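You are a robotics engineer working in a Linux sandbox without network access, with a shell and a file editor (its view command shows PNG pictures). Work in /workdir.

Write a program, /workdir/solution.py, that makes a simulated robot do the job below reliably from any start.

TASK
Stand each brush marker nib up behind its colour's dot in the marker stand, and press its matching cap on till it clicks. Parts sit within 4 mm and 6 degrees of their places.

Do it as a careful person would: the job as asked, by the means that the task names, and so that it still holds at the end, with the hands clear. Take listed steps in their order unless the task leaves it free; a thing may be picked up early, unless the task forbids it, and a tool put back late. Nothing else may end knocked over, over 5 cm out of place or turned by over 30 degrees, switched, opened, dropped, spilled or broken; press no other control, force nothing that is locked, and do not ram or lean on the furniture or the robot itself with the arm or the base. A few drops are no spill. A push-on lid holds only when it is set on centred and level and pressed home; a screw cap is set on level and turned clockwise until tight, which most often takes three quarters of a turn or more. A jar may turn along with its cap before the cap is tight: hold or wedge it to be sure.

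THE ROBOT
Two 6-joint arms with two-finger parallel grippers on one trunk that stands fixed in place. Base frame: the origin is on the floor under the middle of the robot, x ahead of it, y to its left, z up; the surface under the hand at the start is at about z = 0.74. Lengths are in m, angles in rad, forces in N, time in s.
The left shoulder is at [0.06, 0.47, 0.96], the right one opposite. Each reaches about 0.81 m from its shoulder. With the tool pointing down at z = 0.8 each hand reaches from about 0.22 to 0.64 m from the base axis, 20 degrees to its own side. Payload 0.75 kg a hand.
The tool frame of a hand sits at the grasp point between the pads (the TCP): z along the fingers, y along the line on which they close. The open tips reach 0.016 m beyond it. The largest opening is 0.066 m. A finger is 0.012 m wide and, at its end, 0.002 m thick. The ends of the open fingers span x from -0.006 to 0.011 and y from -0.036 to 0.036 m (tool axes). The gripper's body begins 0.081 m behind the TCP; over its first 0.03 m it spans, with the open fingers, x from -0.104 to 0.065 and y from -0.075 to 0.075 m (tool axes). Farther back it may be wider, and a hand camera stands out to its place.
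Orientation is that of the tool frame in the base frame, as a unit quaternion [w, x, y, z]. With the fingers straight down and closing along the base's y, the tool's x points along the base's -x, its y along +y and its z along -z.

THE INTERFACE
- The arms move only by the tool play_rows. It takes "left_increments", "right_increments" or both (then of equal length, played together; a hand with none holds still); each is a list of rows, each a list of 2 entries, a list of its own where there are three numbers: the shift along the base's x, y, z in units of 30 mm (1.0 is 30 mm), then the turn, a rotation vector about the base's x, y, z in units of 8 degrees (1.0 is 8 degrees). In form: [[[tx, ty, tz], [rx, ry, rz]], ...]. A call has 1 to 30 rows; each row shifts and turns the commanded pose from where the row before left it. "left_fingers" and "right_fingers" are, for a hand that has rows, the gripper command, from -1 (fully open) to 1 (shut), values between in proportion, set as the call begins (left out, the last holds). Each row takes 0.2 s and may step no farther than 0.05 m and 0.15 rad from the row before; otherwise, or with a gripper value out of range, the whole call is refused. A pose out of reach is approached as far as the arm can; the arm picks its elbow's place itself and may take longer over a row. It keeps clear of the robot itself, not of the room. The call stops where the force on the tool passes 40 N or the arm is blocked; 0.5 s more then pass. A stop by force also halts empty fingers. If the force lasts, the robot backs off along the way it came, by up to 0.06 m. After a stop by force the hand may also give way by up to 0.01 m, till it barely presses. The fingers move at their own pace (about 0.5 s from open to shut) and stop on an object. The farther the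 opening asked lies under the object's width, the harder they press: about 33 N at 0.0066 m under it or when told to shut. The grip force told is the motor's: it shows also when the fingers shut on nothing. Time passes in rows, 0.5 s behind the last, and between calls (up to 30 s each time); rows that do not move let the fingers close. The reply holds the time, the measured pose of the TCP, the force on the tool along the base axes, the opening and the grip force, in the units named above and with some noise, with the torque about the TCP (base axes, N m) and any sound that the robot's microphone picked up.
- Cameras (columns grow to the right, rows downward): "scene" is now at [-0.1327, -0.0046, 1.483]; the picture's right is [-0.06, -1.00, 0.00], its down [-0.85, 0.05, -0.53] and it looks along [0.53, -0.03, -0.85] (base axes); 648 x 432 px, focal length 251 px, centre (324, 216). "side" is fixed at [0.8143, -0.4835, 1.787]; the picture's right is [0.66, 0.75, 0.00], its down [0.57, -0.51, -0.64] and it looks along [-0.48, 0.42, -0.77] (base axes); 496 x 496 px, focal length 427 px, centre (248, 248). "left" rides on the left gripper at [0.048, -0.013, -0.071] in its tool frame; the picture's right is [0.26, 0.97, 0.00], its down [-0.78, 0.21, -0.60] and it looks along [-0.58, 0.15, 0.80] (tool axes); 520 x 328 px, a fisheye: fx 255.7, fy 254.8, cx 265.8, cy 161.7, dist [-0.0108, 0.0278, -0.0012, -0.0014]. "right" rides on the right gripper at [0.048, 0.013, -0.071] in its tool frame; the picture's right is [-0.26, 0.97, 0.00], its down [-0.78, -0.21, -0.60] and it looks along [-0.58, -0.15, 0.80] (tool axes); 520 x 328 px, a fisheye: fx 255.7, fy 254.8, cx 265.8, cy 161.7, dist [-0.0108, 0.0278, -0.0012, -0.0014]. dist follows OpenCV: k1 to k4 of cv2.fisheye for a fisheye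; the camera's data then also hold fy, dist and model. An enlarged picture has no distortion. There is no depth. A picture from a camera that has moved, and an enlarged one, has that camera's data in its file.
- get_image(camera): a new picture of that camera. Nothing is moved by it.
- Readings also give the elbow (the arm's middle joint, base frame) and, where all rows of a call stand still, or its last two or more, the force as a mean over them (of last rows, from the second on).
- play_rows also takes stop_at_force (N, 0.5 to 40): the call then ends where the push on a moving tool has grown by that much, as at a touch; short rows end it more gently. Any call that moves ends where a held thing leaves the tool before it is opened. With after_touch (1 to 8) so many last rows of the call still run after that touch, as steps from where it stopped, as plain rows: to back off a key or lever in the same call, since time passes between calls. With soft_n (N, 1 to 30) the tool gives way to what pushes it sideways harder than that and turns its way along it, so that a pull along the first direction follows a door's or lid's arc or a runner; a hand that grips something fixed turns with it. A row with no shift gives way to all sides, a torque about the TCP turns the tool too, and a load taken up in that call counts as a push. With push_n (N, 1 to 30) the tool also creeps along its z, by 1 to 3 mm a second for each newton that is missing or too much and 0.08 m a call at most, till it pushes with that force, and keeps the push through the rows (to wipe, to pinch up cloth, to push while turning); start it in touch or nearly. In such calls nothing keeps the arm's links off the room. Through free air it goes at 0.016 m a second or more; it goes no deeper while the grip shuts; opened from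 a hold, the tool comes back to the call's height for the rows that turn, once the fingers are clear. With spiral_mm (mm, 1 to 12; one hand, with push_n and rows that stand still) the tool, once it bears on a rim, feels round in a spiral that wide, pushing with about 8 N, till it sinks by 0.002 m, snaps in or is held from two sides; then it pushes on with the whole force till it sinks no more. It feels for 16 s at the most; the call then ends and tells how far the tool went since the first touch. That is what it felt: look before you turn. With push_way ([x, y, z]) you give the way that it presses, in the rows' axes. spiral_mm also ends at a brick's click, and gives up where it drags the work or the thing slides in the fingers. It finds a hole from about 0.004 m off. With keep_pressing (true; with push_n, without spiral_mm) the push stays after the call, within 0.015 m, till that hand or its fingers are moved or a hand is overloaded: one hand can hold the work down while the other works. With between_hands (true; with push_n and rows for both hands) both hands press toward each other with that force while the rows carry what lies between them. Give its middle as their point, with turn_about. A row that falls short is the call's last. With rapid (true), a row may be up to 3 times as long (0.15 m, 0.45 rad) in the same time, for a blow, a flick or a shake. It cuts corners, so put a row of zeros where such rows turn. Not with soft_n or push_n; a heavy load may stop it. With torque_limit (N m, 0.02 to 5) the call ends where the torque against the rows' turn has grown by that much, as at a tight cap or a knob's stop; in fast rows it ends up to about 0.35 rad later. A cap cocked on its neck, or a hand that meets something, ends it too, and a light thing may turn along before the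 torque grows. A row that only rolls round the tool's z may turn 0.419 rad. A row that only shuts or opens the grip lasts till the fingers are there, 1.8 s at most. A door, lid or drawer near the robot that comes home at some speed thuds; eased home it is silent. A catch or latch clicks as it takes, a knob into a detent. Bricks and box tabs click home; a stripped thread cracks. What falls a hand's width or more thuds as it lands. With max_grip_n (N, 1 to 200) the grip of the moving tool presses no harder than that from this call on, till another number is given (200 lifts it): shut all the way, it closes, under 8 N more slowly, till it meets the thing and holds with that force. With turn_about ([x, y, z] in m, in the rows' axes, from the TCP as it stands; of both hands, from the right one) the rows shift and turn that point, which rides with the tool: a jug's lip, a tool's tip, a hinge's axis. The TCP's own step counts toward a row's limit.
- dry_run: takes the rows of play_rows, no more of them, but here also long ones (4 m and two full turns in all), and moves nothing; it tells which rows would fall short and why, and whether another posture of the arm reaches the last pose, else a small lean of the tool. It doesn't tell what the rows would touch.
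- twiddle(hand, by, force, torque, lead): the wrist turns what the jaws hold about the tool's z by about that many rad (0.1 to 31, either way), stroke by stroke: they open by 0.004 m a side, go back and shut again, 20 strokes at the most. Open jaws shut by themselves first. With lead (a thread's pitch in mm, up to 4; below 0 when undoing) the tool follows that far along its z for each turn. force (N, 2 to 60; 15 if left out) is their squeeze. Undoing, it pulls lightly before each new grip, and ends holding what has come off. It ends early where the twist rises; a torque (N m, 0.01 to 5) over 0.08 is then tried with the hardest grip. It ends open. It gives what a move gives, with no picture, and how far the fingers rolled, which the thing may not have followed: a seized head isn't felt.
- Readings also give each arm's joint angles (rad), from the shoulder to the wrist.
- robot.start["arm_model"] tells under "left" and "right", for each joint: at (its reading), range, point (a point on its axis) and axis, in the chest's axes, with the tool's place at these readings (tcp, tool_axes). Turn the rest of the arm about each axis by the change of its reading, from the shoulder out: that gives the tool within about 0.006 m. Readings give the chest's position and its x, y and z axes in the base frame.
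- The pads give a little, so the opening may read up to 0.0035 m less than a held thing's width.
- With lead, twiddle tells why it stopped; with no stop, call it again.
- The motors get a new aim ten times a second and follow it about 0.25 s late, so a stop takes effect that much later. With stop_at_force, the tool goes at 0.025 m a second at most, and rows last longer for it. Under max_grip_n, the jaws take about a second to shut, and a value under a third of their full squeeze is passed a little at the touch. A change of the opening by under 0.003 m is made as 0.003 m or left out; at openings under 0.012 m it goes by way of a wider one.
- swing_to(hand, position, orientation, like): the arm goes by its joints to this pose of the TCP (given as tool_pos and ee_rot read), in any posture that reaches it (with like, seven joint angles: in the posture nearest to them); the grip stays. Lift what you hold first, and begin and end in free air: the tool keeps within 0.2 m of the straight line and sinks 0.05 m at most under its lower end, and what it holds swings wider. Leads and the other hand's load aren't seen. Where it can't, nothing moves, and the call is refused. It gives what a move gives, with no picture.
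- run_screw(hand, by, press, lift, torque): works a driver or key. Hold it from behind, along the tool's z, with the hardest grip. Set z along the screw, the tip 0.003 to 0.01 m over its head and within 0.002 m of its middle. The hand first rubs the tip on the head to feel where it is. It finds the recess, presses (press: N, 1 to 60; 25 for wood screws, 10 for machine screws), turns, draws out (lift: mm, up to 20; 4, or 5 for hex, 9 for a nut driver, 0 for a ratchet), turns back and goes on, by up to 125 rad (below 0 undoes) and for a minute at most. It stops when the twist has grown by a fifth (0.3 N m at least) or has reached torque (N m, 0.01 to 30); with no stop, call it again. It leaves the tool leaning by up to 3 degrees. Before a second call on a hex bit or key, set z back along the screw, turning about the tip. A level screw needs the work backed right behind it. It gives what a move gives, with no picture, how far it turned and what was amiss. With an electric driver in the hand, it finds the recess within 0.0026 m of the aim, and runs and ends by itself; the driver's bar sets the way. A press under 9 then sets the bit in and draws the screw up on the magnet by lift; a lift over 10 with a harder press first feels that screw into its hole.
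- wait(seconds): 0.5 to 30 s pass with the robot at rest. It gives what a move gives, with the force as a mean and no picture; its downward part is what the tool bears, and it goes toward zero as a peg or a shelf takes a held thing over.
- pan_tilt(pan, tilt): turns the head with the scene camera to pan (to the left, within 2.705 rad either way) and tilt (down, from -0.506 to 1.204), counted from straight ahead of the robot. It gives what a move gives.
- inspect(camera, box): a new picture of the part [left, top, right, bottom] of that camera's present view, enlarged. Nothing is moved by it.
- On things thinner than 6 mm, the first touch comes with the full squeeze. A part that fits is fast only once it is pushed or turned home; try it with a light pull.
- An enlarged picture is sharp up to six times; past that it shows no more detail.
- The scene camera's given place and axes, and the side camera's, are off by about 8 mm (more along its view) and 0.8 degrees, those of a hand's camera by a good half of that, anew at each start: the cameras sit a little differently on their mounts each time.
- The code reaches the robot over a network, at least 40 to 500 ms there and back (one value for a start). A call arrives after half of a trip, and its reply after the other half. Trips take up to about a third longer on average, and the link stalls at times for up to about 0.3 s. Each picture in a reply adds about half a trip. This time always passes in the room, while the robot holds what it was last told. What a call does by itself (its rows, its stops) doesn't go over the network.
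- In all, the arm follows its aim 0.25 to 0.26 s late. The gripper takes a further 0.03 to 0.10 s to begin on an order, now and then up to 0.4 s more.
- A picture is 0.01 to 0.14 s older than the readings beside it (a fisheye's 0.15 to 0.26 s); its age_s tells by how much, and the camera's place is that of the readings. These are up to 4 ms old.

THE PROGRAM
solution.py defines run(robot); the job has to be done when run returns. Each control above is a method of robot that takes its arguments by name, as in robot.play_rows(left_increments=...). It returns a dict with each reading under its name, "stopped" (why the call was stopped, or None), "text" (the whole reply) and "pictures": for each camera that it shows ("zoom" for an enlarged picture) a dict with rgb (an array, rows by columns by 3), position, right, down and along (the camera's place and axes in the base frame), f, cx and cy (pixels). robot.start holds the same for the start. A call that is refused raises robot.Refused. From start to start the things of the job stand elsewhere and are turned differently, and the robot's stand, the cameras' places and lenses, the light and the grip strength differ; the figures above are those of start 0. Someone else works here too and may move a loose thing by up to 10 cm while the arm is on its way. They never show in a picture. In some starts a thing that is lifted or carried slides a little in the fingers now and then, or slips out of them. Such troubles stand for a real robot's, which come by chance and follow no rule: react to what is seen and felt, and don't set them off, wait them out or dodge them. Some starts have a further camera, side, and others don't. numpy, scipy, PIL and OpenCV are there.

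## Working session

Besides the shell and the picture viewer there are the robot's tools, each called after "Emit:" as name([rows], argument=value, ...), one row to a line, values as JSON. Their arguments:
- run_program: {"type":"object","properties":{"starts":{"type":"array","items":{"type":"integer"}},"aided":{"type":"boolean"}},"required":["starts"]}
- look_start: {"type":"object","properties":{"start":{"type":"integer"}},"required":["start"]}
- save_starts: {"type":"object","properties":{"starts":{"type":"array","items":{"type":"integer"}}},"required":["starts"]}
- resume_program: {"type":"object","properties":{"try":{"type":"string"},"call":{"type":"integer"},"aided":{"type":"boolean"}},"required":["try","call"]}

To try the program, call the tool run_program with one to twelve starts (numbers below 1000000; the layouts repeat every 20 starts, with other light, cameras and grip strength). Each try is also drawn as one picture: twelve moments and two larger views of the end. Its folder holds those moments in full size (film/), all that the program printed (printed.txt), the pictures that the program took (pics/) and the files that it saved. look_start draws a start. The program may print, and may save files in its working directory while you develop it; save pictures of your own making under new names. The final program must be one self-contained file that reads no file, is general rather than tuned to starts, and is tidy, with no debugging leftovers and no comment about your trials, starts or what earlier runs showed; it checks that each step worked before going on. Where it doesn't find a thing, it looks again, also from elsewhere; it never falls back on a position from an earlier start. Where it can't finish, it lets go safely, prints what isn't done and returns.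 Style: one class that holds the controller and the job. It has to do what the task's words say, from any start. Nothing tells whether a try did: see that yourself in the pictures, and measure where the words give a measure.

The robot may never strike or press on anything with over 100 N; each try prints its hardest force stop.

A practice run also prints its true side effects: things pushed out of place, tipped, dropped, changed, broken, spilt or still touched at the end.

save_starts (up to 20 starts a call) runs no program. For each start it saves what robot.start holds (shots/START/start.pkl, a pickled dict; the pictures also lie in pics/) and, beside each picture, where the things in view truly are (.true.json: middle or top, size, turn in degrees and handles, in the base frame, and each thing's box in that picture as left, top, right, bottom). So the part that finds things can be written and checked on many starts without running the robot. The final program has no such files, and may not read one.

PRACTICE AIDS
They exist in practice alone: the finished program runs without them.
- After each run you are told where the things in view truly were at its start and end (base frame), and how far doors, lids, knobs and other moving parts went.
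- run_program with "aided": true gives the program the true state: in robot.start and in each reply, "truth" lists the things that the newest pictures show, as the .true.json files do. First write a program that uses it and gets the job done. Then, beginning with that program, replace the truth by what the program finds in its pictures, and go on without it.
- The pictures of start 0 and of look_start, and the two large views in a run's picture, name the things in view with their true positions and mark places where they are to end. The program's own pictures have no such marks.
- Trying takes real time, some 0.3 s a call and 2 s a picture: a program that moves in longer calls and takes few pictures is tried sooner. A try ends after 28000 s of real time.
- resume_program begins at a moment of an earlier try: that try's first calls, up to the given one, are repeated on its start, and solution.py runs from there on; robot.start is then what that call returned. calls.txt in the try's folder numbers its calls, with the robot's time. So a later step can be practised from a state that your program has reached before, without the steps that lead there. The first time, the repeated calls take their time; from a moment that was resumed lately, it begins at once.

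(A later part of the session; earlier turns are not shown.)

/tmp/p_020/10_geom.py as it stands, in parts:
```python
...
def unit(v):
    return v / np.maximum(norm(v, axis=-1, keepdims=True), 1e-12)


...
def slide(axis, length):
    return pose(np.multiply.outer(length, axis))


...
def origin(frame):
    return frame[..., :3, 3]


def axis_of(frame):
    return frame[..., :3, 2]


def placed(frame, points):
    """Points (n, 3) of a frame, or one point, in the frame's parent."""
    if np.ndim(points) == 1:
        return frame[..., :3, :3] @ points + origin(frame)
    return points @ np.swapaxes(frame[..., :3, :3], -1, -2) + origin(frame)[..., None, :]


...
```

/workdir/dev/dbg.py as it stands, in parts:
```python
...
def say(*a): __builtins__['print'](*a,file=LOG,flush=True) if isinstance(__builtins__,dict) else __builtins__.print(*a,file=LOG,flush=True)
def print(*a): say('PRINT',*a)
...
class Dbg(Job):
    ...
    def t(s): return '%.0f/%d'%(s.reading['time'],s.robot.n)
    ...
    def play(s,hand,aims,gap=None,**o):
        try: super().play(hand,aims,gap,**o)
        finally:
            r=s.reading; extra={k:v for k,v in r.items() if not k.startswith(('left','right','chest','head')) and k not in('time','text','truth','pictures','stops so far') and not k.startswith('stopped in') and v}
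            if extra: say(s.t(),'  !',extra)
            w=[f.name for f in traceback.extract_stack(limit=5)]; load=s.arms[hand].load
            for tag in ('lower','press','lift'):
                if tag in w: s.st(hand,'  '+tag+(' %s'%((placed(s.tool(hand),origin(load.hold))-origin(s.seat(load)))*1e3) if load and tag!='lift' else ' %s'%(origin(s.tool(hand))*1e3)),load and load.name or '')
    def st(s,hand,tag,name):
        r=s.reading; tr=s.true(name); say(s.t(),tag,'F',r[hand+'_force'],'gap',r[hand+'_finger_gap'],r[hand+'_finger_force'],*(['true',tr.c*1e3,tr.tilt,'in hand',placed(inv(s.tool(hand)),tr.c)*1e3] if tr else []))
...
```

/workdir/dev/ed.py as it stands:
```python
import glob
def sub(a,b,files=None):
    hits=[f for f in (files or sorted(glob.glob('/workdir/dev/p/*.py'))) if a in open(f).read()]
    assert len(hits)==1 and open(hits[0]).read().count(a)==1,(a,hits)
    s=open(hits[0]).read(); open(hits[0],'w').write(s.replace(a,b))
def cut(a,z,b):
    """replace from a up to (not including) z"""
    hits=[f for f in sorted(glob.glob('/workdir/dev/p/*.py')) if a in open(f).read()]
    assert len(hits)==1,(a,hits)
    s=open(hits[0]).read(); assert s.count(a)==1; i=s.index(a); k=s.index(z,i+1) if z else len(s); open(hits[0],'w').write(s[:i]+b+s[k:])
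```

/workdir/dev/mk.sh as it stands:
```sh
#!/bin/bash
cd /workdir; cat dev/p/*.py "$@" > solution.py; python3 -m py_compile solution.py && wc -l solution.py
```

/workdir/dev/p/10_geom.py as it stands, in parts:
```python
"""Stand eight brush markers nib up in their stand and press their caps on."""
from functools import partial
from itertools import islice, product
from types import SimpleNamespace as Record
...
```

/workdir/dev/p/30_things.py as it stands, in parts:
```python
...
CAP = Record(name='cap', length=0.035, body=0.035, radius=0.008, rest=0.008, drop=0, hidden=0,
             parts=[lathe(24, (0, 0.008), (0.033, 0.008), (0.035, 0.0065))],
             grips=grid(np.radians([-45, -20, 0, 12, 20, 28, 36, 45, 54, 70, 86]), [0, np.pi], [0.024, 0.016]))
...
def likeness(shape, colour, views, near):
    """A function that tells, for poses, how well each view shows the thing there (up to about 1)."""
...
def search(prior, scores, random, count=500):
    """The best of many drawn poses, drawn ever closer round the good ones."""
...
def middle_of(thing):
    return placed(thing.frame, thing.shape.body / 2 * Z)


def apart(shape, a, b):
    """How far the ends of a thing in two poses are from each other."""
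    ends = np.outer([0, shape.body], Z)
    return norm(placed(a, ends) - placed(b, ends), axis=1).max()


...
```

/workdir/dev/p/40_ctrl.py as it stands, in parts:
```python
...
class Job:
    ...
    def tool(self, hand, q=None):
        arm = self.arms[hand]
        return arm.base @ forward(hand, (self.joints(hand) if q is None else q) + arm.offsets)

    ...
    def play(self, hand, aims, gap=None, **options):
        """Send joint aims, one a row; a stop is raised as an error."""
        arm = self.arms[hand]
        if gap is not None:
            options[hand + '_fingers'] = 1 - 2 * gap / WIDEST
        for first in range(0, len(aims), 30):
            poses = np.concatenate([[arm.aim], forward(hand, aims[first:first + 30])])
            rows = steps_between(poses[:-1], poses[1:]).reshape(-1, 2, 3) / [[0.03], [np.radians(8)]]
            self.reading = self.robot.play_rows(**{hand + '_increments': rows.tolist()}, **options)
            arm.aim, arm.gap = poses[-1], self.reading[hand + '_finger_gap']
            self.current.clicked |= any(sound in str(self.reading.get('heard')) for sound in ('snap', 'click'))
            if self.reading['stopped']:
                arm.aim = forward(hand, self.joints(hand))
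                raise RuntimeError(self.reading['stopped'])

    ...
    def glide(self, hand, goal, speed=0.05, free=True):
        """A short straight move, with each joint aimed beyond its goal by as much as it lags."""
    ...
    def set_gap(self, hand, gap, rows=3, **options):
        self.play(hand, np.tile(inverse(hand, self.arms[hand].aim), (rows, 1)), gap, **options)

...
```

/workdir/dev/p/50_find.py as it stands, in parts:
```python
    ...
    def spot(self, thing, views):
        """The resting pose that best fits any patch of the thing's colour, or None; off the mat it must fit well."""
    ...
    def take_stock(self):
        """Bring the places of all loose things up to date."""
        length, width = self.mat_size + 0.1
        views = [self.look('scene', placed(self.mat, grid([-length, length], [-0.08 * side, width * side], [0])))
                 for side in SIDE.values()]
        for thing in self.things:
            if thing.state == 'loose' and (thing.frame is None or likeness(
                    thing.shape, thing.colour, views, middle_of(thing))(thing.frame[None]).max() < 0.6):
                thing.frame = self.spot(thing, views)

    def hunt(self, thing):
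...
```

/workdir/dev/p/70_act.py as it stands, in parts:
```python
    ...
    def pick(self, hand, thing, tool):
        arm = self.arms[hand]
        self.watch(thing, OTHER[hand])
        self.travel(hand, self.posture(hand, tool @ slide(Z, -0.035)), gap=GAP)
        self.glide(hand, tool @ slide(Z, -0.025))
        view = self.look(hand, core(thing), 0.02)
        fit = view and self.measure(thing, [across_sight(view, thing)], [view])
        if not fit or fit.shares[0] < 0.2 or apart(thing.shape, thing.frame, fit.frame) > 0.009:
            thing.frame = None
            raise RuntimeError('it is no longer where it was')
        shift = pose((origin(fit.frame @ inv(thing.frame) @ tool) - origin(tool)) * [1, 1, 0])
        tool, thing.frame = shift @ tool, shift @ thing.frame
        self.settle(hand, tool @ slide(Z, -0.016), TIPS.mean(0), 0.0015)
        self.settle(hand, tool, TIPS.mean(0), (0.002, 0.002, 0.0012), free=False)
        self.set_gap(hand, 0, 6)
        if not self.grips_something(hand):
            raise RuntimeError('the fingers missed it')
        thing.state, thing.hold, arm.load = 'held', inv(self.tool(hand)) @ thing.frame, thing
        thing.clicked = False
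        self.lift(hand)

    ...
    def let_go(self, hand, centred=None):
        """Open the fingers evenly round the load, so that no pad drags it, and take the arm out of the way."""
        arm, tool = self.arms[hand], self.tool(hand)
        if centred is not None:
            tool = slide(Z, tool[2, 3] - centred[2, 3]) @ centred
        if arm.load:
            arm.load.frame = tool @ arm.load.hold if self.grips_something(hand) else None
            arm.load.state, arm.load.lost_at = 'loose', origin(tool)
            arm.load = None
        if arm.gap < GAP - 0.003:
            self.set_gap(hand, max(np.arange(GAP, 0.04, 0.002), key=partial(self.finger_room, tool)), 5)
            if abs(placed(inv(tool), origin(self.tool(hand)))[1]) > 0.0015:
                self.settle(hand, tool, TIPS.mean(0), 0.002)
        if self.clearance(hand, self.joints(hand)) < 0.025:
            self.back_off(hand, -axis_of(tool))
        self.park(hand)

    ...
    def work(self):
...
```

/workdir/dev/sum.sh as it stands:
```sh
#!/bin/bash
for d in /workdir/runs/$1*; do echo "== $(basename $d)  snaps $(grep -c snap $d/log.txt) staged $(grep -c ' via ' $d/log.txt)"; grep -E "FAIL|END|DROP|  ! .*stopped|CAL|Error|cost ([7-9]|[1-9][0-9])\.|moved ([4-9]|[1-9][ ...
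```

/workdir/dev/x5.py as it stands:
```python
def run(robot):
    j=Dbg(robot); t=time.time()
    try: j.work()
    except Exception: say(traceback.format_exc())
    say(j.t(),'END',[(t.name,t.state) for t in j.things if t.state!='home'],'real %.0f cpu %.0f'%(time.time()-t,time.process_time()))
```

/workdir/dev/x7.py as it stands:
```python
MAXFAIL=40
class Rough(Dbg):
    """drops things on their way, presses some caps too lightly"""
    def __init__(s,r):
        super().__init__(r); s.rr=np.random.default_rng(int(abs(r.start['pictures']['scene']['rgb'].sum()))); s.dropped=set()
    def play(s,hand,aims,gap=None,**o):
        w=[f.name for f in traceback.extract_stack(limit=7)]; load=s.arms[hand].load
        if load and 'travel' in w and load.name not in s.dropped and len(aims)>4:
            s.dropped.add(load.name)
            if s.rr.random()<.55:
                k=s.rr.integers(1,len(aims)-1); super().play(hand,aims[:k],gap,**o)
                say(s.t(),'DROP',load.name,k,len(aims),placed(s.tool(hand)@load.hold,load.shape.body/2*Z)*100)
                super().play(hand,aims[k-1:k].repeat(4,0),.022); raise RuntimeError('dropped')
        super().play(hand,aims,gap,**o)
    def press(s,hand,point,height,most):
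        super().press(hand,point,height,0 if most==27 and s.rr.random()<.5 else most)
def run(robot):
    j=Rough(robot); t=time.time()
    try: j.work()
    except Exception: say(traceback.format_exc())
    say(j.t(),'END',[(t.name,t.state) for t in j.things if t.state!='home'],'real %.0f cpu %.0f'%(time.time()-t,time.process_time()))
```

```bash
cd /workdir; python3 - <<'E'
exec(open('dev/ed.py').read())
sub("""> 0.009:
            thing.frame = None
""","""> 0.009:
            thing.frame, thing.state = None, 'loose'
""")
sub("""            if thing.state == 'loose' and (thing.frame is None or likeness(
                    thing.shape, thing.colour, views, middle_of(thing))(thing.frame[None]).max() < 0.6):
                thing.frame = self.spot(thing, views)
""","""            if thing.state == 'loose' and not thing.clicked and not still_there(thing, views):
                thing.frame = self.spot(thing, views)
""")
sub('''def apart(shape, a, b):''','''def still_there(thing, views):
    if thing.frame is None:
        return False
    return likeness(thing.shape, thing.colour, views, middle_of(thing))(thing.frame[None]).max() > 0.6


def apart(shape, a, b):''')
sub("""            self.current.clicked |= any(sound in str(self.reading.get('heard')) for sound in ('snap', 'click'))
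""","""            if self.current.shape is CAP and re.search('snap|click', str(self.reading.get('heard'))):
                self.current.clicked = True
""")
sub("from functools import partial\n","import re\nfrom functools import partial\n")
sub("""            if arm.load:
                self.set_gap(hand, 0)""","""            if arm.load and not arm.load.clicked:
                self.set_gap(hand, 0)""")
s=open('dev/dbg.py').read()
s=s.replace("""    def st(s,hand,tag,name):""","""    def let_go(s,hand,centred=None):
        s.letting=s.arms[hand].load and centred is not None and (s.arms[hand].load.name,centred); s.lets=0
        try: super().let_go(hand,centred)
        finally: s.letting=None
    letting=None
    def st(s,hand,tag,name):""")
s=s.replace("""            for tag in ('lower','press','lift'):""","""            if s.letting and 'park' not in w: s.st(hand,'  let %s'%(placed(inv(s.letting[1]),origin(s.tool(hand)))*1e3),s.letting[0])
            for tag in ('lower','press','lift'):""")
open('dev/dbg.py','w').write(s)
open('dev/x8.py','w').write('''MAXFAIL=40
class Rough(Dbg):
    """drags seated markers part way or all the way out of their holes"""
    def __init__(s,r):
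        super().__init__(r); s.rr=np.random.default_rng(int(abs(r.start['pictures']['scene']['rgb'].sum()))); s.dropped=set()
    def let_go(s,hand,centred=None):
        load=s.arms[hand].load
        if load and centred is not None and load.name not in s.dropped:
            s.dropped.add(load.name); u=s.rr.random(); t=s.tool(hand); back=-unit(axis_of(t)*[1,1,0])
            if u<.3:
                up=.017-load.shape.drop; s.glide(hand,slide(Z,up)@t,free=False); s.glide(hand,slide(back,s.rr.uniform(.02,.04))@slide(Z,up+s.rr.uniform(0,.006))@t,free=False)
                say(s.t(),'DROP wedge',load.name); centred=None
            elif u<.6 and load.clicked:
                s.glide(hand,slide(Z,.04)@t,free=False); side=s.stand[:3,1]*np.sign(s.stand[:3,1]@back)
                s.glide(hand,slide(side,s.rr.uniform(.03,.09))@slide(Z,.04)@t,free=False)
                say(s.t(),'DROP out',load.name); centred=None
        super().let_go(hand,centred)
def run(robot):
    j=Rough(robot); t=time.time()
    try: j.work()
    except Exception: say(traceback.format_exc())
    say(j.t(),'END',[(t.name,t.state) for t in j.things if t.state!='home'],'real %.0f cpu %.0f'%(time.time()-t,time.process_time()))
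''')
E
dev/mk.sh dev/dbg.py dev/x5.py
```

```text
1646 solution.py
```

Emit:
run_program(starts=[27,17,18], aided=true)

```text
start 27: the program ran to its end; ended at 1212 s after 860 calls; force stops 0; side effects: none; picture: runs/021_start27/film.png
truly, at the start (base frame, m): marker stand middle [0.516, -0.046, 0.77], turned -88.0 degrees; yellow brush marker middle [0.589, 0.228, 0.754], turned 112.0 degrees; orange brush marker middle [0.553, -0.324, 0.754], turned 69.0 degrees; red brush marker middle [0.48, 0.224, 0.754], turned 113.0 degrees; pink brush marker middle [0.441, -0.327, 0.754], turned 71.0 degrees; purple brush marker middle [0.612, -0.314, 0.754], turned 66.0 degrees; blue brush marker middle [0.43, 0.231, 0.754], turned 117.0 degrees; teal brush marker middle [0.501, -0.317, 0.754], turned 67.0 degrees; green brush marker middle [0.538, 0.234, 0.754], turned 116.0 degrees; yellow marker cap middle [0.378, -0.292, 0.765], turned 92.0 degrees; orange marker cap middle [0.382, 0.151, 0.756], turned 112.0 degrees; red marker cap middle [0.381, -0.396, 0.765], turned 92.0 degrees; pink marker cap middle [0.362, 0.244, 0.765], turned 92.0 degrees; purple marker cap middle [0.36, 0.296, 0.765], turned 92.0 degrees; blue marker cap middle [0.38, -0.344, 0.765], turned 92.0 degrees; teal marker cap middle [0.363, 0.192, 0.765], turned 92.0 degrees
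truly, at the end (base frame, m): marker stand middle [0.516, -0.046, 0.77], turned -88.0 degrees; yellow brush marker middle [0.524, 0.08, 0.826], turned -87.0 degrees; orange brush marker middle [0.525, 0.044, 0.826], turned -114.0 degrees; red brush marker middle [0.526, 0.008, 0.826], turned -2.0 degrees; pink brush marker middle [0.527, -0.028, 0.826], turned -107.0 degrees; purple brush marker middle [0.528, -0.064, 0.826], turned -165.0 degrees; blue brush marker middle [0.53, -0.099, 0.826], turned 75.0 degrees; teal brush marker middle [0.53, -0.136, 0.826], turned -102.0 degrees; green brush marker middle [0.532, -0.171, 0.826], turned 79.0 degrees; yellow marker cap middle [0.524, 0.08, 0.883], turned -54.0 degrees; orange marker cap middle [0.525, 0.044, 0.883], turned 165.0 degrees; red marker cap middle [0.526, 0.008, 0.883], turned 82.0 degrees; pink marker cap middle [0.527, -0.028, 0.883], turned -110.0 degrees; purple marker cap middle [0.528, -0.064, 0.883], turned 27.0 degrees; blue marker cap middle [0.53, -0.099, 0.883], turned 66.0 degrees; teal marker cap middle [0.53, -0.136, 0.883], turned 19.0 degrees

start 17: the program ran to its end; ended at 1249 s after 850 calls; force stops 0; side effects: none; picture: runs/021_start17/film.png
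truly, at the start (base frame, m): marker stand middle [0.514, 0.0, 0.77], turned -92.0 degrees; yellow brush marker middle [0.603, 0.268, 0.754], turned 109.0 degrees; orange brush marker middle [0.535, -0.28, 0.754], turned 66.0 degrees; red brush marker middle [0.494, 0.271, 0.754], turned 110.0 degrees; pink brush marker middle [0.423, -0.277, 0.754], turned 68.0 degrees; purple brush marker middle [0.595, -0.274, 0.754], turned 63.0 degrees; blue brush marker middle [0.445, 0.281, 0.754], turned 114.0 degrees; teal brush marker middle [0.484, -0.271, 0.754], turned 64.0 degrees; green brush marker middle [0.553, 0.278, 0.754], turned 112.0 degrees; yellow marker cap middle [0.366, -0.22, 0.756], turned 29.0 degrees; orange marker cap middle [0.374, 0.194, 0.765], turned 88.0 degrees; red marker cap middle [0.377, -0.328, 0.756], turned -77.0 degrees; pink marker cap middle [0.377, 0.298, 0.765], turned 88.0 degrees; purple marker cap middle [0.378, 0.35, 0.765], turned 88.0 degrees; blue marker cap middle [0.361, -0.29, 0.765], turned 88.0 degrees; teal marker cap middle [0.396, 0.263, 0.756], turned -50.0 degrees
truly, at the end (base frame, m): marker stand middle [0.514, 0.0, 0.77], turned -92.0 degrees; yellow brush marker middle [0.529, 0.125, 0.826], turned -87.0 degrees; orange brush marker middle [0.528, 0.089, 0.826], turned -116.0 degrees; red brush marker middle [0.527, 0.052, 0.826], turned 2.0 degrees; pink brush marker middle [0.527, 0.018, 0.826], turned -110.0 degrees; purple brush marker middle [0.525, -0.019, 0.826], turned -153.0 degrees; blue brush marker middle [0.525, -0.055, 0.826], turned -11.0 degrees; teal brush marker middle [0.523, -0.091, 0.826], turned -103.0 degrees; green brush marker middle [0.523, -0.126, 0.826], turned 63.0 degrees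; yellow marker cap middle [0.529, 0.125, 0.883], turned 109.0 degrees; orange marker cap middle [0.528, 0.089, 0.883], turned -36.0 degrees; red marker cap middle [0.527, 0.052, 0.883], turned 82.0 degrees; pink marker cap middle [0.527, 0.018, 0.883], turned -113.0 degrees; purple marker cap middle [0.525, -0.019, 0.883], turned -155.0 degrees; blue marker cap middle [0.525, -0.055, 0.883], turned -131.0 degrees; teal marker cap middle [0.523, -0.091, 0.883], turned 142.0 degrees

start 18: the program ran to its end; ended at 1215 s after 899 calls; force stops 0; side effects: none; picture: runs/021_start18/film.png
truly, at the start (base frame, m): marker stand middle [0.507, -0.014, 0.77], turned -89.0 degrees; yellow brush marker middle [0.585, 0.258, 0.754], turned 111.0 degrees; orange brush marker middle [0.539, -0.293, 0.754], turned 68.0 degrees; red brush marker middle [0.476, 0.256, 0.754], turned 112.0 degrees; pink brush marker middle [0.427, -0.295, 0.754], turned 70.0 degrees; purple brush marker middle [0.598, -0.284, 0.754], turned 65.0 degrees; blue brush marker middle [0.427, 0.264, 0.754], turned 116.0 degrees; teal brush marker middle [0.487, -0.286, 0.754], turned 66.0 degrees; green brush marker middle [0.534, 0.265, 0.754], turned 115.0 degrees; yellow marker cap middle [0.365, -0.258, 0.765], turned 91.0 degrees; orange marker cap middle [0.359, 0.174, 0.765], turned 91.0 degrees; red marker cap middle [0.379, -0.381, 0.756], turned -42.0 degrees; pink marker cap middle [0.341, 0.257, 0.756], turned -112.0 degrees; purple marker cap middle [0.357, 0.33, 0.765], turned 91.0 degrees; blue marker cap middle [0.365, -0.31, 0.765], turned 91.0 degrees; teal marker cap middle [0.359, 0.226, 0.765], turned 91.0 degrees
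truly, at the end (base frame, m): marker stand middle [0.507, -0.015, 0.77], turned -89.0 degrees; yellow brush marker middle [0.518, 0.111, 0.826], turned -84.0 degrees; orange brush marker middle [0.518, 0.076, 0.826], turned -111.0 degrees; red brush marker middle [0.518, 0.04, 0.826], turned 5.0 degrees; pink brush marker middle [0.519, 0.004, 0.826], turned -105.0 degrees; purple brush marker middle [0.519, -0.033, 0.826], turned -169.0 degrees; blue brush marker middle [0.52, -0.069, 0.826], turned -11.0 degrees; teal brush marker middle [0.519, -0.104, 0.826], turned -96.0 degrees; green brush marker middle [0.52, -0.14, 0.826], turned 85.0 degrees; yellow marker cap middle [0.518, 0.111, 0.883], turned -92.0 degrees; orange marker cap middle [0.518, 0.076, 0.883], turned -32.0 degrees; red marker cap middle [0.518, 0.04, 0.883], turned -102.0 degrees; pink marker cap middle [0.519, 0.004, 0.883], turned 155.0 degrees; purple marker cap middle [0.519, -0.033, 0.883], turned -157.0 degrees; blue marker cap middle [0.52, -0.069, 0.883], turned -92.0 degrees; teal marker cap middle [0.519, -0.104, 0.883], turned 155.0 degrees
```

```bash
cd /workdir; dev/sum.sh 021; grep -h "  let " runs/021_start27/log.txt | cut -c1-140 | tail -28; python3 - <<'E'
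import re,glob,numpy as np
c=[]
for f in glob.glob('runs/021*/log.txt'):
    for l in open(f):
        if '  let ' in l and 'in hand' in l:
            g=float(re.search(r'gap ([\d.]+)',l)[1]); y=float(re.search(r'in hand \[([^\]]+)\]',l)[1].split()[1]); c.append((g*1e3,y,g*500-abs(y)-8))
c=np.array(c); print(len(c),np.percentile(c,[0,5,50,95,100],axis=0).round(1))
E
dev/mk.sh dev/dbg.py dev/x8.py
```

```text
== 021_start17  snaps 8 staged 2
126/64 CAL 0.94 stand [520.6  -1.5 791.7] yaw -91
560/356 FAIL red cap it is no longer where it was [advance, examine]
1247/850 END [] real 1263 cpu 67
== 021_start18  snaps 8 staged 3
132/64 CAL 1.03 stand [505.7 -16.8 791.8] yaw -90
541/368 FAIL red cap it is no longer where it was [advance, examine]
1214/899 END [] real 1188 cpu 78
== 021_start27  snaps 8 staged 2
127/64 CAL 1.11 stand [518.5 -45.5 792.2] yaw -88
1211/860 END [] real 1181 cpu 60
458/288   let [  1.7   0.2 -36.8] F [4.8, 9.5, -1.6] gap 0.0287 0.2 true [526.5  80.5 883.2] 0 in hand [ 3.5  0.2 47.3]
518/332   let [1.5 1.9 0.6] F [0.5, 0.3, 0.3] gap 0.0313 0.1 true [527.5  44.5 883.2] 0 in hand [-4.2 -1.6 10.5]
519/333   let [2.2 0.4 0.3] F [1.9, -4.3, -2.9] gap 0.0313 0.1 true [527.5  44.5 883.2] 0 in hand [-4.9 -0.1 10.9]
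520/334   let [  3.7   1.1 -35.2] F [1.6, -4.8, -3.0] gap 0.0313 0.0 true [527.5  44.5 883.2] 0 in hand [-6.6 -0.9 46.3]
576/377   let [ 0.4  2.5 -1.4] F [-2.2, -2.3, -0.4] gap 0.0394 0.0 true [528.5   8.5 883.2] 0 in hand [ 5.5 -2.8 11.7]
577/378   let [-4.8 -0.4 -4.1] F [-1.0, -1.5, 0.5] gap 0.0394 0.0 true [528.5   8.5 883.2] 0 in hand [10.8  0.3 14.3]
578/379   let [-2.  -0.2 -1.8] F [2.1, 0.5, 1.2] gap 0.0394 0.1 true [528.5   8.5 883.2] 0 in hand [ 8.   0.  12.1]
580/380   let [  0.4  -1.1 -39.4] F [7.6, 5.1, 0.4] gap 0.0394 0.1 true [528.5   8.5 883.2] 0 in hand [ 5.6  1.  49.6]
642/428   let [-1.9  0.1 -0.9] F [-1.8, 3.7, -0.1] gap 0.0307 0.1 true [528.5 -27.5 883.2] 0 in hand [9.5 0.2 9.9]
644/429   let [ -0.2  -0.  -36.4] F [5.2, -8.6, -0.7] gap 0.0307 0.1 true [528.5 -27.5 883.2] 0 in hand [ 7.2  0.4 45.4]
692/467   let [-10.5  -0.3   0.4] F [0.2, -0.1, 0.1] gap 0.0307 0.0 true [530.5 -62.5 826.2] 1 in hand [38.9  1.  12.6]
694/468   let [-10.3  -0.6 -35. ] F [2.2, 2.8, -3.1] gap 0.0307 0.0 true [530.5 -62.5 826.2] 1 in hand [38.7  1.5 47.9]
778/529   let [-10.7   0.1  -1.6] F [-3.8, -1.7, 2.0] gap 0.0391 0.1 true [531.5 -98.5 826.2] 0 in hand [36.9  1.5 19.5]
780/530   let [-11.6  -0.7 -37.4] F [3.7, 1.5, -2.9] gap 0.0391 0.0 true [531.5 -98.5 826.2] 0 in hand [38.2  2.3 55.1]
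822/568   let [-10.3   0.9  -2.1] F [-3.2, -0.9, 1.1] gap 0.0391 0.0 true [ 532.5 -135.5  826.2] 0 in hand [37.6  0.2 17.8]
824/569   let [-10.2  -0.2 -39.5] F [4.0, 0.5, -3.4] gap 0.0391 0.1 true [ 532.5 -135.5  826.2] 0 in hand [37.9  1.5 55. ]
947/645   let [-8.2  0.  -2.1] F [-3.3, -0.5, 2.1] gap 0.0391 0.2 true [ 533.5 -171.5  826.2] 0 in hand [35.5  1.5 21.1]
949/646   let [ -6.9   0.2 -37.9] F [4.1, 1.0, -3.3] gap 0.0391 0.1 true [ 533.5 -171.5  826.2] 0 in hand [34.3  1.  56.7]
1007/689   let [-2.3 -0.2 -0.9] F [3.0, -5.6, 0.0] gap 0.0275 0.1 true [529.5 -63.5 883.2] 0 in hand [ 8.4  0.1 10.8]
1008/690   let [  0.6  -2.  -35.1] F [5.6, -9.1, -1.2] gap 0.0275 0.1 true [529.5 -63.5 883.2] 0 in hand [ 5.3  1.7 45. ]
1066/734   let [-5.9 -6.1  6.9] F [-1.2, -1.3, -1.2] gap 0.0386 0.0 true [532.5 -98.5 883.2] 0 in hand [6.5 6.5 3.5]
1068/735   let [-4.4 -0.6  7.2] F [4.9, 2.4, -1.8] gap 0.0386 0.1 true [532.5 -98.5 883.2] 0 in hand [5.  0.9 3.4]
1069/736   let [ -3.8  -0.3 -30.8] F [6.1, 3.9, -0.1] gap 0.0386 0.1 true [532.5 -98.5 883.2] 0 in hand [ 4.6  0.6 41.4]
1130/778   let [-1.2  1.3 -1.4] F [-0.4, 0.1, -0.5] gap 0.0328 0.1 true [ 532.5 -135.5  883.2] 0 in hand [ 8.2 -0.4 10.8]
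1131/779   let [ -1.1   2.1 -37.7] F [3.8, 2.5, -1.9] gap 0.0328 0.1 true [ 532.5 -135.5  883.2] 0 in hand [ 8.3 -1.5 47. ]
1191/824   let [-5.8 -4.5  8.3] F [0.1, 0.1, -1.7] gap 0.0386 0.1
1193/825   let [-3.6 -1.1 10.4] F [3.5, 3.0, 0.5] gap 0.0386 0.1
1194/826   let [ -3.2  -1.4 -24.3] F [5.5, 3.7, -1.1] gap 0.0386 0.0
98 [[26.6 -4.3  3.1]
 [27.5 -2.3  4.4]
 [38.8  0.3  9. ]
 [39.4  2.8 11.4]
 [39.4  6.5 11.7]]
1663 solution.py
```

Emit:
run_program(starts=[20,29,38,3], aided=true)

```text
start 20: the program ran to its end; ended at 1405 s after 969 calls; force stops 0; side effects: none; picture: runs/022_start20/film.png
truly, at the start (base frame, m): marker stand middle [0.467, -0.017, 0.77], turned -89.0 degrees; yellow brush marker middle [0.542, 0.256, 0.754], turned 112.0 degrees; orange brush marker middle [0.502, -0.295, 0.754], turned 69.0 degrees; red brush marker middle [0.434, 0.253, 0.754], turned 113.0 degrees; pink brush marker middle [0.39, -0.298, 0.754], turned 71.0 degrees; purple brush marker middle [0.562, -0.286, 0.754], turned 66.0 degrees; blue brush marker middle [0.384, 0.26, 0.754], turned 117.0 degrees; teal brush marker middle [0.451, -0.289, 0.754], turned 67.0 degrees; green brush marker middle [0.492, 0.263, 0.754], turned 115.0 degrees; yellow marker cap middle [0.322, -0.248, 0.756], turned -71.0 degrees; orange marker cap middle [0.318, 0.17, 0.765], turned 91.0 degrees; red marker cap middle [0.33, -0.366, 0.765], turned 91.0 degrees; pink marker cap middle [0.315, 0.274, 0.765], turned 91.0 degrees; purple marker cap middle [0.314, 0.326, 0.765], turned 91.0 degrees; blue marker cap middle [0.329, -0.314, 0.765], turned 91.0 degrees; teal marker cap middle [0.317, 0.222, 0.765], turned 91.0 degrees
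truly, at the end (base frame, m): marker stand middle [0.443, -0.032, 0.77], turned -89.0 degrees; yellow brush marker middle [0.453, 0.094, 0.826], turned -92.0 degrees; orange brush marker middle [0.454, 0.058, 0.826], turned -113.0 degrees; red brush marker middle [0.454, 0.022, 0.826], turned -10.0 degrees; pink brush marker middle [0.454, -0.014, 0.826], turned -116.0 degrees; purple brush marker middle [0.455, -0.051, 0.826], turned -97.0 degrees; blue brush marker middle [0.456, -0.086, 0.826], turned -172.0 degrees; teal brush marker middle [0.456, -0.123, 0.826], turned -88.0 degrees; green brush marker middle [0.456, -0.158, 0.826], turned -166.0 degrees; yellow marker cap middle [0.453, 0.094, 0.883], turned 171.0 degrees; orange marker cap middle [0.454, 0.058, 0.883], turned -46.0 degrees; red marker cap middle [0.454, 0.022, 0.883], turned 35.0 degrees; pink marker cap middle [0.454, -0.014, 0.883], turned 172.0 degrees; purple marker cap middle [0.455, -0.051, 0.883], turned -50.0 degrees; blue marker cap middle [0.456, -0.085, 0.883], turned 123.0 degrees; teal marker cap middle [0.456, -0.123, 0.883], turned -1.0 degrees

start 29: the program ran to its end; ended at 2542 s after 1456 calls; force stops 0; side effects: none; picture: runs/022_start29/film.png
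truly, at the start (base frame, m): marker stand middle [0.464, -0.068, 0.77], turned 9.0 degrees; yellow brush marker middle [0.551, 0.181, 0.754], turned 109.0 degrees; orange brush marker middle [0.491, -0.368, 0.754], turned 69.0 degrees; red brush marker middle [0.442, 0.183, 0.754], turned 110.0 degrees; pink brush marker middle [0.379, -0.367, 0.754], turned 71.0 degrees; purple brush marker middle [0.551, -0.361, 0.754], turned 66.0 degrees; blue brush marker middle [0.393, 0.191, 0.754], turned 114.0 degrees; teal brush marker middle [0.439, -0.36, 0.754], turned 67.0 degrees; green brush marker middle [0.501, 0.19, 0.754], turned 113.0 degrees; yellow marker cap middle [0.318, -0.329, 0.765], turned 89.0 degrees; orange marker cap middle [0.31, 0.101, 0.756], turned -14.0 degrees; red marker cap middle [0.309, -0.448, 0.756], turned 28.0 degrees; pink marker cap middle [0.325, 0.207, 0.765], turned 89.0 degrees; purple marker cap middle [0.319, 0.243, 0.756], turned 146.0 degrees; blue marker cap middle [0.324, -0.365, 0.756], turned 49.0 degrees; teal marker cap middle [0.314, 0.174, 0.756], turned 70.0 degrees
truly, at the end (base frame, m): marker stand middle [0.466, -0.077, 0.77], turned 6.0 degrees; yellow brush marker middle [0.339, -0.077, 0.826], turned -117.0 degrees; orange brush marker middle [0.375, -0.073, 0.826], turned 24.0 degrees; red brush marker middle [0.411, -0.07, 0.826], turned -151.0 degrees; pink brush marker middle [0.447, -0.066, 0.826], turned -106.0 degrees; purple brush marker middle [0.483, -0.063, 0.826], turned -82.0 degrees; blue brush marker middle [0.518, -0.059, 0.826], turned -75.0 degrees; teal brush marker middle [0.555, -0.056, 0.826], turned -98.0 degrees; green brush marker middle [0.59, -0.052, 0.826], turned 105.0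 degrees; yellow marker cap middle [0.339, -0.077, 0.883], turned -30.0 degrees; orange marker cap middle [0.375, -0.073, 0.883], turned 176.0 degrees; red marker cap middle [0.411, -0.07, 0.883], turned -129.0 degrees; pink marker cap middle [0.447, -0.066, 0.883], turned 69.0 degrees; purple marker cap middle [0.483, -0.063, 0.883], turned 117.0 degrees; blue marker cap middle [0.518, -0.059, 0.883], turned -50.0 degrees; teal marker cap middle [0.555, -0.056, 0.883], turned 124.0 degrees

start 38: the program ran to its end; ended at 1724 s after 1136 calls; force stops 0; side effects: none; picture: runs/022_start38/film.png
truly, at the start (base frame, m): marker stand middle [0.507, -0.014, 0.77], turned -89.0 degrees; yellow brush marker middle [0.585, 0.258, 0.754], turned 111.0 degrees; orange brush marker middle [0.539, -0.293, 0.754], turned 68.0 degrees; red brush marker middle [0.476, 0.256, 0.754], turned 112.0 degrees; pink brush marker middle [0.427, -0.295, 0.754], turned 70.0 degrees; purple brush marker middle [0.598, -0.284, 0.754], turned 65.0 degrees; blue brush marker middle [0.427, 0.264, 0.754], turned 116.0 degrees; teal brush marker middle [0.487, -0.286, 0.754], turned 66.0 degrees; green brush marker middle [0.534, 0.265, 0.754], turned 115.0 degrees; yellow marker cap middle [0.365, -0.258, 0.765], turned 91.0 degrees; orange marker cap middle [0.359, 0.174, 0.765], turned 91.0 degrees; red marker cap middle [0.379, -0.381, 0.756], turned -42.0 degrees; pink marker cap middle [0.341, 0.257, 0.756], turned -112.0 degrees; purple marker cap middle [0.357, 0.33, 0.765], turned 91.0 degrees; blue marker cap middle [0.365, -0.31, 0.765], turned 91.0 degrees; teal marker cap middle [0.359, 0.226, 0.765], turned 91.0 degrees
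truly, at the end (base frame, m): marker stand middle [0.492, -0.021, 0.77], turned -86.0 degrees; yellow brush marker middle [0.496, 0.106, 0.826], turned -87.0 degrees; orange brush marker middle [0.497, 0.07, 0.826], turned -116.0 degrees; red brush marker middle [0.5, 0.034, 0.826], turned -148.0 degrees; pink brush marker middle [0.503, -0.002, 0.826], turned 174.0 degrees; purple brush marker middle [0.505, -0.038, 0.826], turned -148.0 degrees; blue brush marker middle [0.507, -0.074, 0.826], turned -12.0 degrees; teal brush marker middle [0.509, -0.11, 0.826], turned -83.0 degrees; green brush marker middle [0.512, -0.146, 0.826], turned 103.0 degrees; yellow marker cap middle [0.496, 0.106, 0.883], turned 127.0 degrees; orange marker cap middle [0.497, 0.07, 0.883], turned -27.0 degrees; red marker cap middle [0.5, 0.034, 0.883], turned -1.0 degrees; pink marker cap middle [0.503, -0.002, 0.883], turned 119.0 degrees; purple marker cap middle [0.505, -0.038, 0.883], turned -150.0 degrees; blue marker cap middle [0.507, -0.074, 0.883], turned -83.0 degrees; teal marker cap middle [0.509, -0.11, 0.883], turned -117.0 degrees

start 3: the program ran to its end; ended at 1609 s after 1101 calls; force stops 0; side effects: none; picture: runs/022_start3/film.png
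truly, at the start (base frame, m): marker stand middle [0.408, 0.004, 0.77], turned -107.0 degrees; yellow brush marker middle [0.49, 0.261, 0.754], turned 108.0 degrees; orange brush marker middle [0.448, -0.29, 0.754], turned 73.0 degrees; red brush marker middle [0.381, 0.259, 0.754], turned 109.0 degrees; pink brush marker middle [0.336, -0.292, 0.754], turned 75.0 degrees; purple brush marker middle [0.507, -0.281, 0.754], turned 70.0 degrees; blue brush marker middle [0.332, 0.266, 0.754], turned 114.0 degrees; teal brush marker middle [0.396, -0.283, 0.754], turned 71.0 degrees; green brush marker middle [0.44, 0.268, 0.754], turned 112.0 degrees; yellow marker cap middle [0.273, -0.256, 0.765], turned 91.0 degrees; orange marker cap middle [0.265, 0.176, 0.765], turned 91.0 degrees; red marker cap middle [0.291, -0.356, 0.756], turned -31.0 degrees; pink marker cap middle [0.28, 0.26, 0.756], turned -22.0 degrees; purple marker cap middle [0.262, 0.332, 0.765], turned 91.0 degrees; blue marker cap middle [0.274, -0.308, 0.765], turned 91.0 degrees; teal marker cap middle [0.264, 0.228, 0.765], turned 91.0 degrees
truly, at the end (base frame, m): marker stand middle [0.402, -0.01, 0.77], turned -108.0 degrees; yellow brush marker middle [0.451, 0.106, 0.826], turned -112.0 degrees; orange brush marker middle [0.44, 0.072, 0.826], turned -102.0 degrees; red brush marker middle [0.43, 0.037, 0.826], turned -164.0 degrees; pink brush marker middle [0.419, 0.003, 0.826], turned -42.0 degrees; purple brush marker middle [0.408, -0.031, 0.826], turned -116.0 degrees; blue brush marker middle [0.397, -0.065, 0.826], turned -15.0 degrees; teal brush marker middle [0.386, -0.1, 0.826], turned -122.0 degrees; green brush marker middle [0.375, -0.135, 0.826], turned -29.0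 degrees; yellow marker cap middle [0.451, 0.106, 0.883], turned -18.0 degrees; orange marker cap middle [0.44, 0.072, 0.883], turned -134.0 degrees; red marker cap middle [0.43, 0.037, 0.883], turned -127.0 degrees; pink marker cap middle [0.419, 0.003, 0.883], turned -136.0 degrees; purple marker cap middle [0.408, -0.031, 0.883], turned 174.0 degrees; blue marker cap middle [0.397, -0.065, 0.883], turned -17.0 degrees; teal marker cap middle [0.386, -0.1, 0.883], turned -176.0 degrees
```

```bash
cd /workdir; dev/sum.sh 022; grep -B14 -m1 "FAIL" runs/021_start17/log.txt | cut -c1-170; grep -B14 -m1 "FAIL" runs/021_start18/log.txt | cut -c1-170
```

```text
== 022_start20  snaps 8 staged 1
132/63 CAL 1.41 stand [472.1 -14.6 792.5] yaw -89
232/138 DROP wedge orange marker
244/147  stand moved 4.8
348/218 DROP wedge pink marker
376/234 FAIL pink marker it does not stand in its hole [advance, stand_marker]
376/235  stand moved 24.2
504/325 DROP wedge orange cap
572/370 DROP wedge red cap
638/414 DROP wedge pink cap
748/502 DROP wedge blue marker
781/520 FAIL blue marker it does not stand in its hole [advance, stand_marker]
781/521  stand moved 21.8
1063/711 DROP out blue cap
1074/724 FAIL blue cap it does not sit on its marker [advance, put_cap_on]
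1277/864 DROP out green cap
1317/887 FAIL green cap it does not sit on its marker [advance, put_cap_on]
1404/969 END [] real 1326 cpu 73
== 022_start29  snaps 8 staged 1
134/64 CAL 1.0 stand [459.6 -66.9 792.5] yaw 9
343/217 DROP wedge pink marker
496/322 DROP out orange cap
510/333 FAIL orange cap it does not sit on its marker [advance, put_cap_on]
559/356 FAIL orange cap the right arm fell short [advance, examine, close_views, travel, travel, check_arrival]
567/358 FAIL clearing the arms the right arm fell short [let_go, let_go, let_go, park, travel, travel, check_arrival]
731/470 FAIL orange cap it is no longer where it was [advance, examine]
883/519 FAIL orange cap it is nowhere to be seen [advance, hunt]
    (+1 more)
1058/601 DROP out red cap
1101/621 FAIL red cap it does not sit on its marker [advance, put_cap_on]
1249/728 DROP out pink cap
1294/751 FAIL pink cap it does not sit on its marker [advance, put_cap_on]
1528/930 DROP wedge teal marker
1538/938  stand moved 16.0
1736/1068 DROP wedge blue cap
1881/1160 DROP out green cap
1927/1183 FAIL green cap it does not sit on its marker [advance, put_cap_on]
2124/1279 FAIL orange cap it is nowhere to be seen [advance, hunt]
    (+3 more)
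2540/1456 END [] real 2069 cpu 89
== 022_start3  snaps 8 staged 0
144/65 CAL 1.21 stand [410.8   2.  792.8] yaw -107
198/103 DROP wedge yellow marker
208/113 FAIL yellow marker it does not stand in its hole [advance, stand_marker]
349/224 DROP wedge red marker
364/235 FAIL red marker it does not stand in its hole [advance, stand_marker]
460/311 DROP wedge pink marker
471/319  stand moved 10.2
594/400 DROP out orange cap
605/413 FAIL orange cap it does not sit on its marker [advance, put_cap_on]
778/503 FAIL orange cap it is nowhere to be seen [advance, hunt]
901/589 DROP wedge pink cap
915/603 FAIL pink cap it does not sit on its marker [advance, put_cap_on]
1024/688 DROP wedge purple marker
1034/696  stand moved 6.7
1270/856 DROP wedge purple cap
1394/943 DROP out teal cap
1453/972 FAIL teal cap it does not sit on its marker [advance, put_cap_on]
1604/1101 END [] real 1520 cpu 74
== 022_start38  snaps 8 staged 2
124/61 CAL 1.21 stand [505.3 -16.9 792.6] yaw -90
292/179 DROP wedge red marker
323/194  stand moved 21.5
511/319 DROP wedge orange cap
589/367 DROP out red cap
604/381 FAIL red cap it does not sit on its marker [advance, put_cap_on]
747/480 DROP out pink cap
815/510 FAIL pink cap it does not sit on its marker [advance, put_cap_on]
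880/554 FAIL pink marker it has missed its seat [advance, stand_marker, check_engaged]
1017/650 DROP wedge purple marker
1148/743 DROP wedge teal marker
1159/752  stand moved 10.5
1528/985 DROP out teal cap
1556/1003 FAIL teal cap it does not sit on its marker [advance, put_cap_on]
1699/1102 DROP wedge green cap
1722/1136 END [] real 1576 cpu 88
    evidence 0.0
557/354  m84 right_way_round red cap d [ 0. -0.  0.] turn 0.0 tilt 90.0 like [0] sh [0] err [-68.8 -56.2   0. ] 90
    evidence 0.0
560/356  m85 examine red cap tilt 136.1 like [83  0  0  0  0] sh [88  0  0  0  0] err [-69.2 -55.3   1.2] 90
560/356  m86 right_way_round red cap d [-0.3 -0.6 -0. ] turn 0.6 tilt 136.5 like [82] sh [55] err [-69.5 -54.8   0.9] 90
    evidence 0.0
560/356  m87 right_way_round red cap d [ 0. -0.  0.] turn 0.0 tilt 136.1 like [0] sh [0] err [-69.2 -55.3   1.2] 90
    evidence 0.0
560/356  m88 right_way_round red cap d [ 0. -0.  0.] turn 0.0 tilt 136.1 like [0] sh [0] err [-69.2 -55.3   1.2] 90
    evidence 0.0
560/356  m89 right_way_round red cap d [ 0. -0. -0.] turn 0.0 tilt 136.1 like [0] sh [0] err [-69.2 -55.3   1.2] 90
    evidence 0.0
560/356  m90 right_way_round red cap d [-0. -0.  0.] turn 0.0 tilt 136.1 like [0] sh [0] err [-69.2 -55.3   1.2] 90
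    evidence 0.0
560/356 FAIL red cap it is no longer where it was ['advance', 'examine']
    evidence 0.0
538/366  m84 right_way_round red cap d [-0.  0. -0.] turn 0.0 tilt 90.0 like [0] sh [0] err [-38.9 -70.5   1. ] 89
    evidence 0.0
541/368  m85 examine red cap tilt 89.0 like [84  0  0  0  0] sh [91  0  0  0  0] err [-37.6 -71.4  -0.7] 89
541/368  m86 right_way_round red cap d [-0. -0. -0.] turn 0.1 tilt 90.0 like [84] sh [88] err [-38.9 -70.5   1. ] 89
    evidence 0.0
541/368  m87 right_way_round red cap d [ 0. -0.  0.] turn 0.0 tilt 90.0 like [0] sh [0] err [-38.9 -70.5   1. ] 89
    evidence 0.0
541/368  m88 right_way_round red cap d [-0. -0.  0.] turn 0.0 tilt 90.0 like [0] sh [0] err [-38.9 -70.5   1. ] 89
    evidence 0.0
541/368  m89 right_way_round red cap d [-0.  0. -0.] turn 0.0 tilt 90.0 like [0] sh [0] err [-38.9 -70.5   1. ] 89
    evidence 0.0
541/368  m90 right_way_round red cap d [ 0.  0. -0.] turn 0.0 tilt 90.0 like [0] sh [0] err [-38.9 -70.5   1. ] 89
    evidence 0.0
541/368 FAIL red cap it is no longer where it was ['advance', 'examine']
```

```bash
cd /workdir; for s in 29 3; do echo == $s; awk '/DROP out orange/{p=1} p' runs/022_start$s/log.txt | grep -E "orange|FAIL" | grep -v -E "right_way|PRINT|  let " | head -34 | cut -c1-175; done
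```

```text
== 29
496/322 DROP out orange cap
510/330  m62 fit_at_seat orange cap d [-3.1  7.3  6.9] turn 2.0 tilt 2.0 like [ 1 75 50] sh [16 56 31] err [  0.3 -22.4 -25.8] 0
510/333  m63 fit_at_seat orange marker d [-3.2  1.5  2.3] turn 1.4 tilt 1.4 like [ 3 62 50] sh [ 4 58 48] err [ -0.1 -27.7 -29.7] 0
510/333 FAIL orange cap it does not sit on its marker ['advance', 'put_cap_on']
510/333 ADV orange cap loose
510/337  m64 fit_at_seat orange cap d [0.3 5.  5.6] turn 0.8 tilt 0.8 like [ 0 76 57] sh [13 53 34] err [  0.1 -21.7 -24.6] 0
510/340  m65 fit_at_seat orange marker d [-3.1  1.4  2.3] turn 1.1 tilt 1.1 like [ 4 62 50] sh [ 3 57 48] err [  0.1 -28.  -29.7] 0
542/349  m66 examine orange cap tilt 90.0 like [19] sh [18] err [  83.6  -12.5 -115. ] 0
547/351  m68 examine orange cap tilt 32.9 like [52  0] sh [32  0] err [  83.9   -5.1 -120.8] 0
551/353  m71 examine orange cap tilt 12.9 like [ 0 40  0] sh [ 0 31  0] err [ 42.4 -49.7 -75. ] 0
554/355  m75 examine orange cap tilt 64.4 like [66  0  2  0] sh [53  0  3  0] err [  97.8   -4.1 -128.6] 0
559/356 FAIL orange cap the right arm fell short ['advance', 'examine', 'close_views', 'travel', 'travel', 'check_arrival']
567/358 FAIL clearing the arms the right arm fell short ['let_go', 'let_go', 'let_go', 'park', 'travel', 'travel', 'check_arrival']
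568/359 ADV orange cap loose
568/363  m80 fit_at_seat orange cap d [-0.2  0.  -0.3] turn 0.0 tilt 0.0 like [0 0 0] sh [1 0 0] err [177.9 -82.3 144.4] 99
568/366  m81 fit_at_seat orange marker d [-0.1  0.4  0. ] turn 0.0 tilt 0.0 like [5 0 0] sh [3 0 2] err [ 128.3 -102.5   50. ] 99
568/369  m82 fit_at_seat orange marker d [ 0.3  1.  -1.9] turn 33.8 tilt 36.2 like [10  0  0] sh [18  0  1] err [ 97.4 -99.9  83.8] 99
568/369   -> orange cap loose
568/369 ADV orange marker loose
568/373  m83 fit_at_seat orange marker d [ 0.5  0.2 -0.1] turn 0.1 tilt 0.1 like [7 0 0] sh [3 0 1] err [ 128.9 -102.7   49.9] 99
568/376  m84 fit_at_seat orange marker d [ 0.8  0.5 -8.9] turn 11.0 tilt 11.0 like [12  0  0] sh [6 0 1] err [133.9 -93.4  86.1] 99
588/382  m85 examine orange marker tilt 90.0 like [41] sh [62] err [ 0.2 -1.4 -3. ] 99
594/384  m88 examine orange marker tilt 99.0 like [40 91] sh [55 92] err [-5.  -2.9  0.5] 99
594/384 PLAN orange marker left lean -14 cam below s 40 cost 4.4 at [23.6  3.  75. ] via [44.  15.1 75.5] up 0 cpu 1.4
601/387  m93 pick orange marker d [ 2.6 -0.3 -0. ] turn 0.3 tilt 99.1 like [75] sh [68] err [-2.9 -3.2 -1.1] 99
640/403   -> orange marker loose
640/403 ADV orange marker loose
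640/407  m94 fit_at_seat orange marker d [ 0.1  0.5 -0.8] turn 0.8 tilt 0.8 like [6 0 0] sh [5 0 2] err [ -80.9 -287.5   43.2] 89
640/410  m95 fit_at_seat orange marker d [ 0.4  0.1 -7.4] turn 15.1 tilt 15.3 like [3 0 0] sh [5 0 1] err [ -75.9 -274.5   80.7] 89
640/413  m96 examine orange marker tilt 90.0 like [87] sh [83] err [-0.2  3.6 -1. ] 89
640/413 PLAN orange marker left lean 12 cam above s 92 cost 1.3 at [44.9 22.2 75.5]  cpu 0.2
650/416  m99 pick orange marker d [0.8 0.6 0. ] turn 0.2 tilt 90.0 like [84] sh [78] err [ 0.6  3.1 -0.6] 89
671/429  m100 check_hold orange marker d [-2.   0.3 -1. ] turn 0.7 tilt 0.8 like [66 83 89] sh [50 56 53] err [ 0.3 -0.7  3.9] 1
671/429  m101 check_hold orange marker d [-2.   0.2 -1. ] turn 0.7 tilt 0.8 like [66 83 89] sh [51 56 52] err [ 0.3 -0.7  3.9] 1
== 3
594/400 DROP out orange cap
605/407  m86 fit_at_seat orange cap d [0. 0. 0.] turn 0.0 tilt 0.0 like [-3  0  0] sh [0 0 0] err [ 46.  -13.2 -32.7] 0
605/410  m87 fit_at_seat orange marker d [ 0.2 -0.5  0.4] turn 1.0 tilt 1.0 like [2 0 0] sh [5 0 2] err [ 44.8 -13.3 -31.6] 0
605/413  m88 fit_at_seat orange marker d [ 0.   0.3 -4. ] turn 23.8 tilt 24.5 like [23 15 15] sh [10  4  2] err [ 25.8  -6.1 -21.7] 0
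605/413 FAIL orange cap it does not sit on its marker ['advance', 'put_cap_on']
605/413 ADV orange marker loose
605/417  m89 fit_at_seat orange marker d [ 0.  -0.1  0.5] turn 1.1 tilt 1.1 like [2 0 0] sh [4 0 2] err [ 45.2 -13.2 -31.5] 0
605/420  m90 fit_at_seat orange marker d [-2.   0.6 -3.2] turn 23.8 tilt 24.6 like [21 17 16] sh [13  4  4] err [ 26.2  -5.7 -21. ] 0
605/423  m91 examine orange marker tilt 0.0 like [84] sh [75] err [ 0.6 -0.2  4. ] 0
617/425  m94 examine orange marker tilt 0.2 like [84 74] sh [75 75] err [-0.2 -0.5  5.1] 0
617/425 PLAN orange marker left lean 12 cam above s 92 cost 0.6 at [39.9  8.9 86.3]  cpu 0.4
626/428  m99 pick orange marker d [-1.6  1.6  0. ] turn 0.2 tilt 0.2 like [64] sh [61] err [-0.7 -2.1  4. ] 0
638/439  m100 check_hold orange marker d [ 1.4 -2.  -0.2] turn 0.7 tilt 0.4 like [41 67 47] sh [27 66 34] err [ 1.2 -0.9  3.3] 0
638/439  m101 check_hold orange marker d [ 1.2 -1.8 -0.2] turn 0.6 tilt 0.3 like [41 67 47] sh [28 64 38] err [ 1.1 -0.9  3.2] 0
641/444  m102 check_hold orange marker d [-2.4  0.1 -1.3] turn 0.9 tilt 0.6 like [40 82 38] sh [29 60 24] err [ 0.8 -1.3  2.7] 1
641/444  m103 check_hold orange marker d [-2.  -0.1 -1.3] turn 0.7 tilt 0.4 like [40 83 38] sh [28 61 26] err [ 1.1 -1.5  2.6] 1
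648/450  m104 check_hold orange marker d [1.3 0.1 6. ] turn 2.1 tilt 2.3 like [23 58 15] sh [ 9 45  9] err [ 3.9 -0.6  4.6] 1
648/450  m105 check_hold orange marker d [ 1.4 -0.  36.2] turn 1.4 tilt 1.2 like [74 59 58] sh [33 49 28] err [ 0.5 -0.8  7.8] 1
664/458  m106 fit_at_seat orange marker d [0.  0.1 5.7] turn 0.5 tilt 0.5 like [62 64  0] sh [58 57 15] err [ 0.9 -0.4  5.7] 0
664/458   -> orange marker home
664/458 ADV orange cap loose
664/462  m107 fit_at_seat orange cap d [ 0.1 -0.2 -6.8] turn 0.5 tilt 0.5 like [52 46 43] sh [61 52 39] err [ 1.6 -0.6 -1.5] 0
664/465  m108 fit_at_seat orange marker d [0.2 0.1 2.9] turn 0.5 tilt 0.5 like [63 63 -1] sh [57 55 11] err [ 0.8 -0.6  2.9] 0
778/503 FAIL orange cap it is nowhere to be seen ['advance', 'hunt']
778/503 ADV orange cap loose
778/507  m109 fit_at_seat orange cap d [ 0.1  0.2 -4.4] turn 0.4 tilt 0.4 like [57 52 50] sh [62 54 53] err [ 1.6 -0.4 -2. ] 0
778/507   -> orange cap home
915/603 FAIL pink cap it does not sit on its marker ['advance', 'put_cap_on']
1453/972 FAIL teal cap it does not sit on its marker ['advance', 'put_cap_on']
1599/1082  m265 fit_at_seat orange cap d [ 0.6  0.3 -4.7] turn 0.3 tilt 0.3 like [58 46 12] sh [65 54 22] err [ 1.4 -0.6 -2.3] 0
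```

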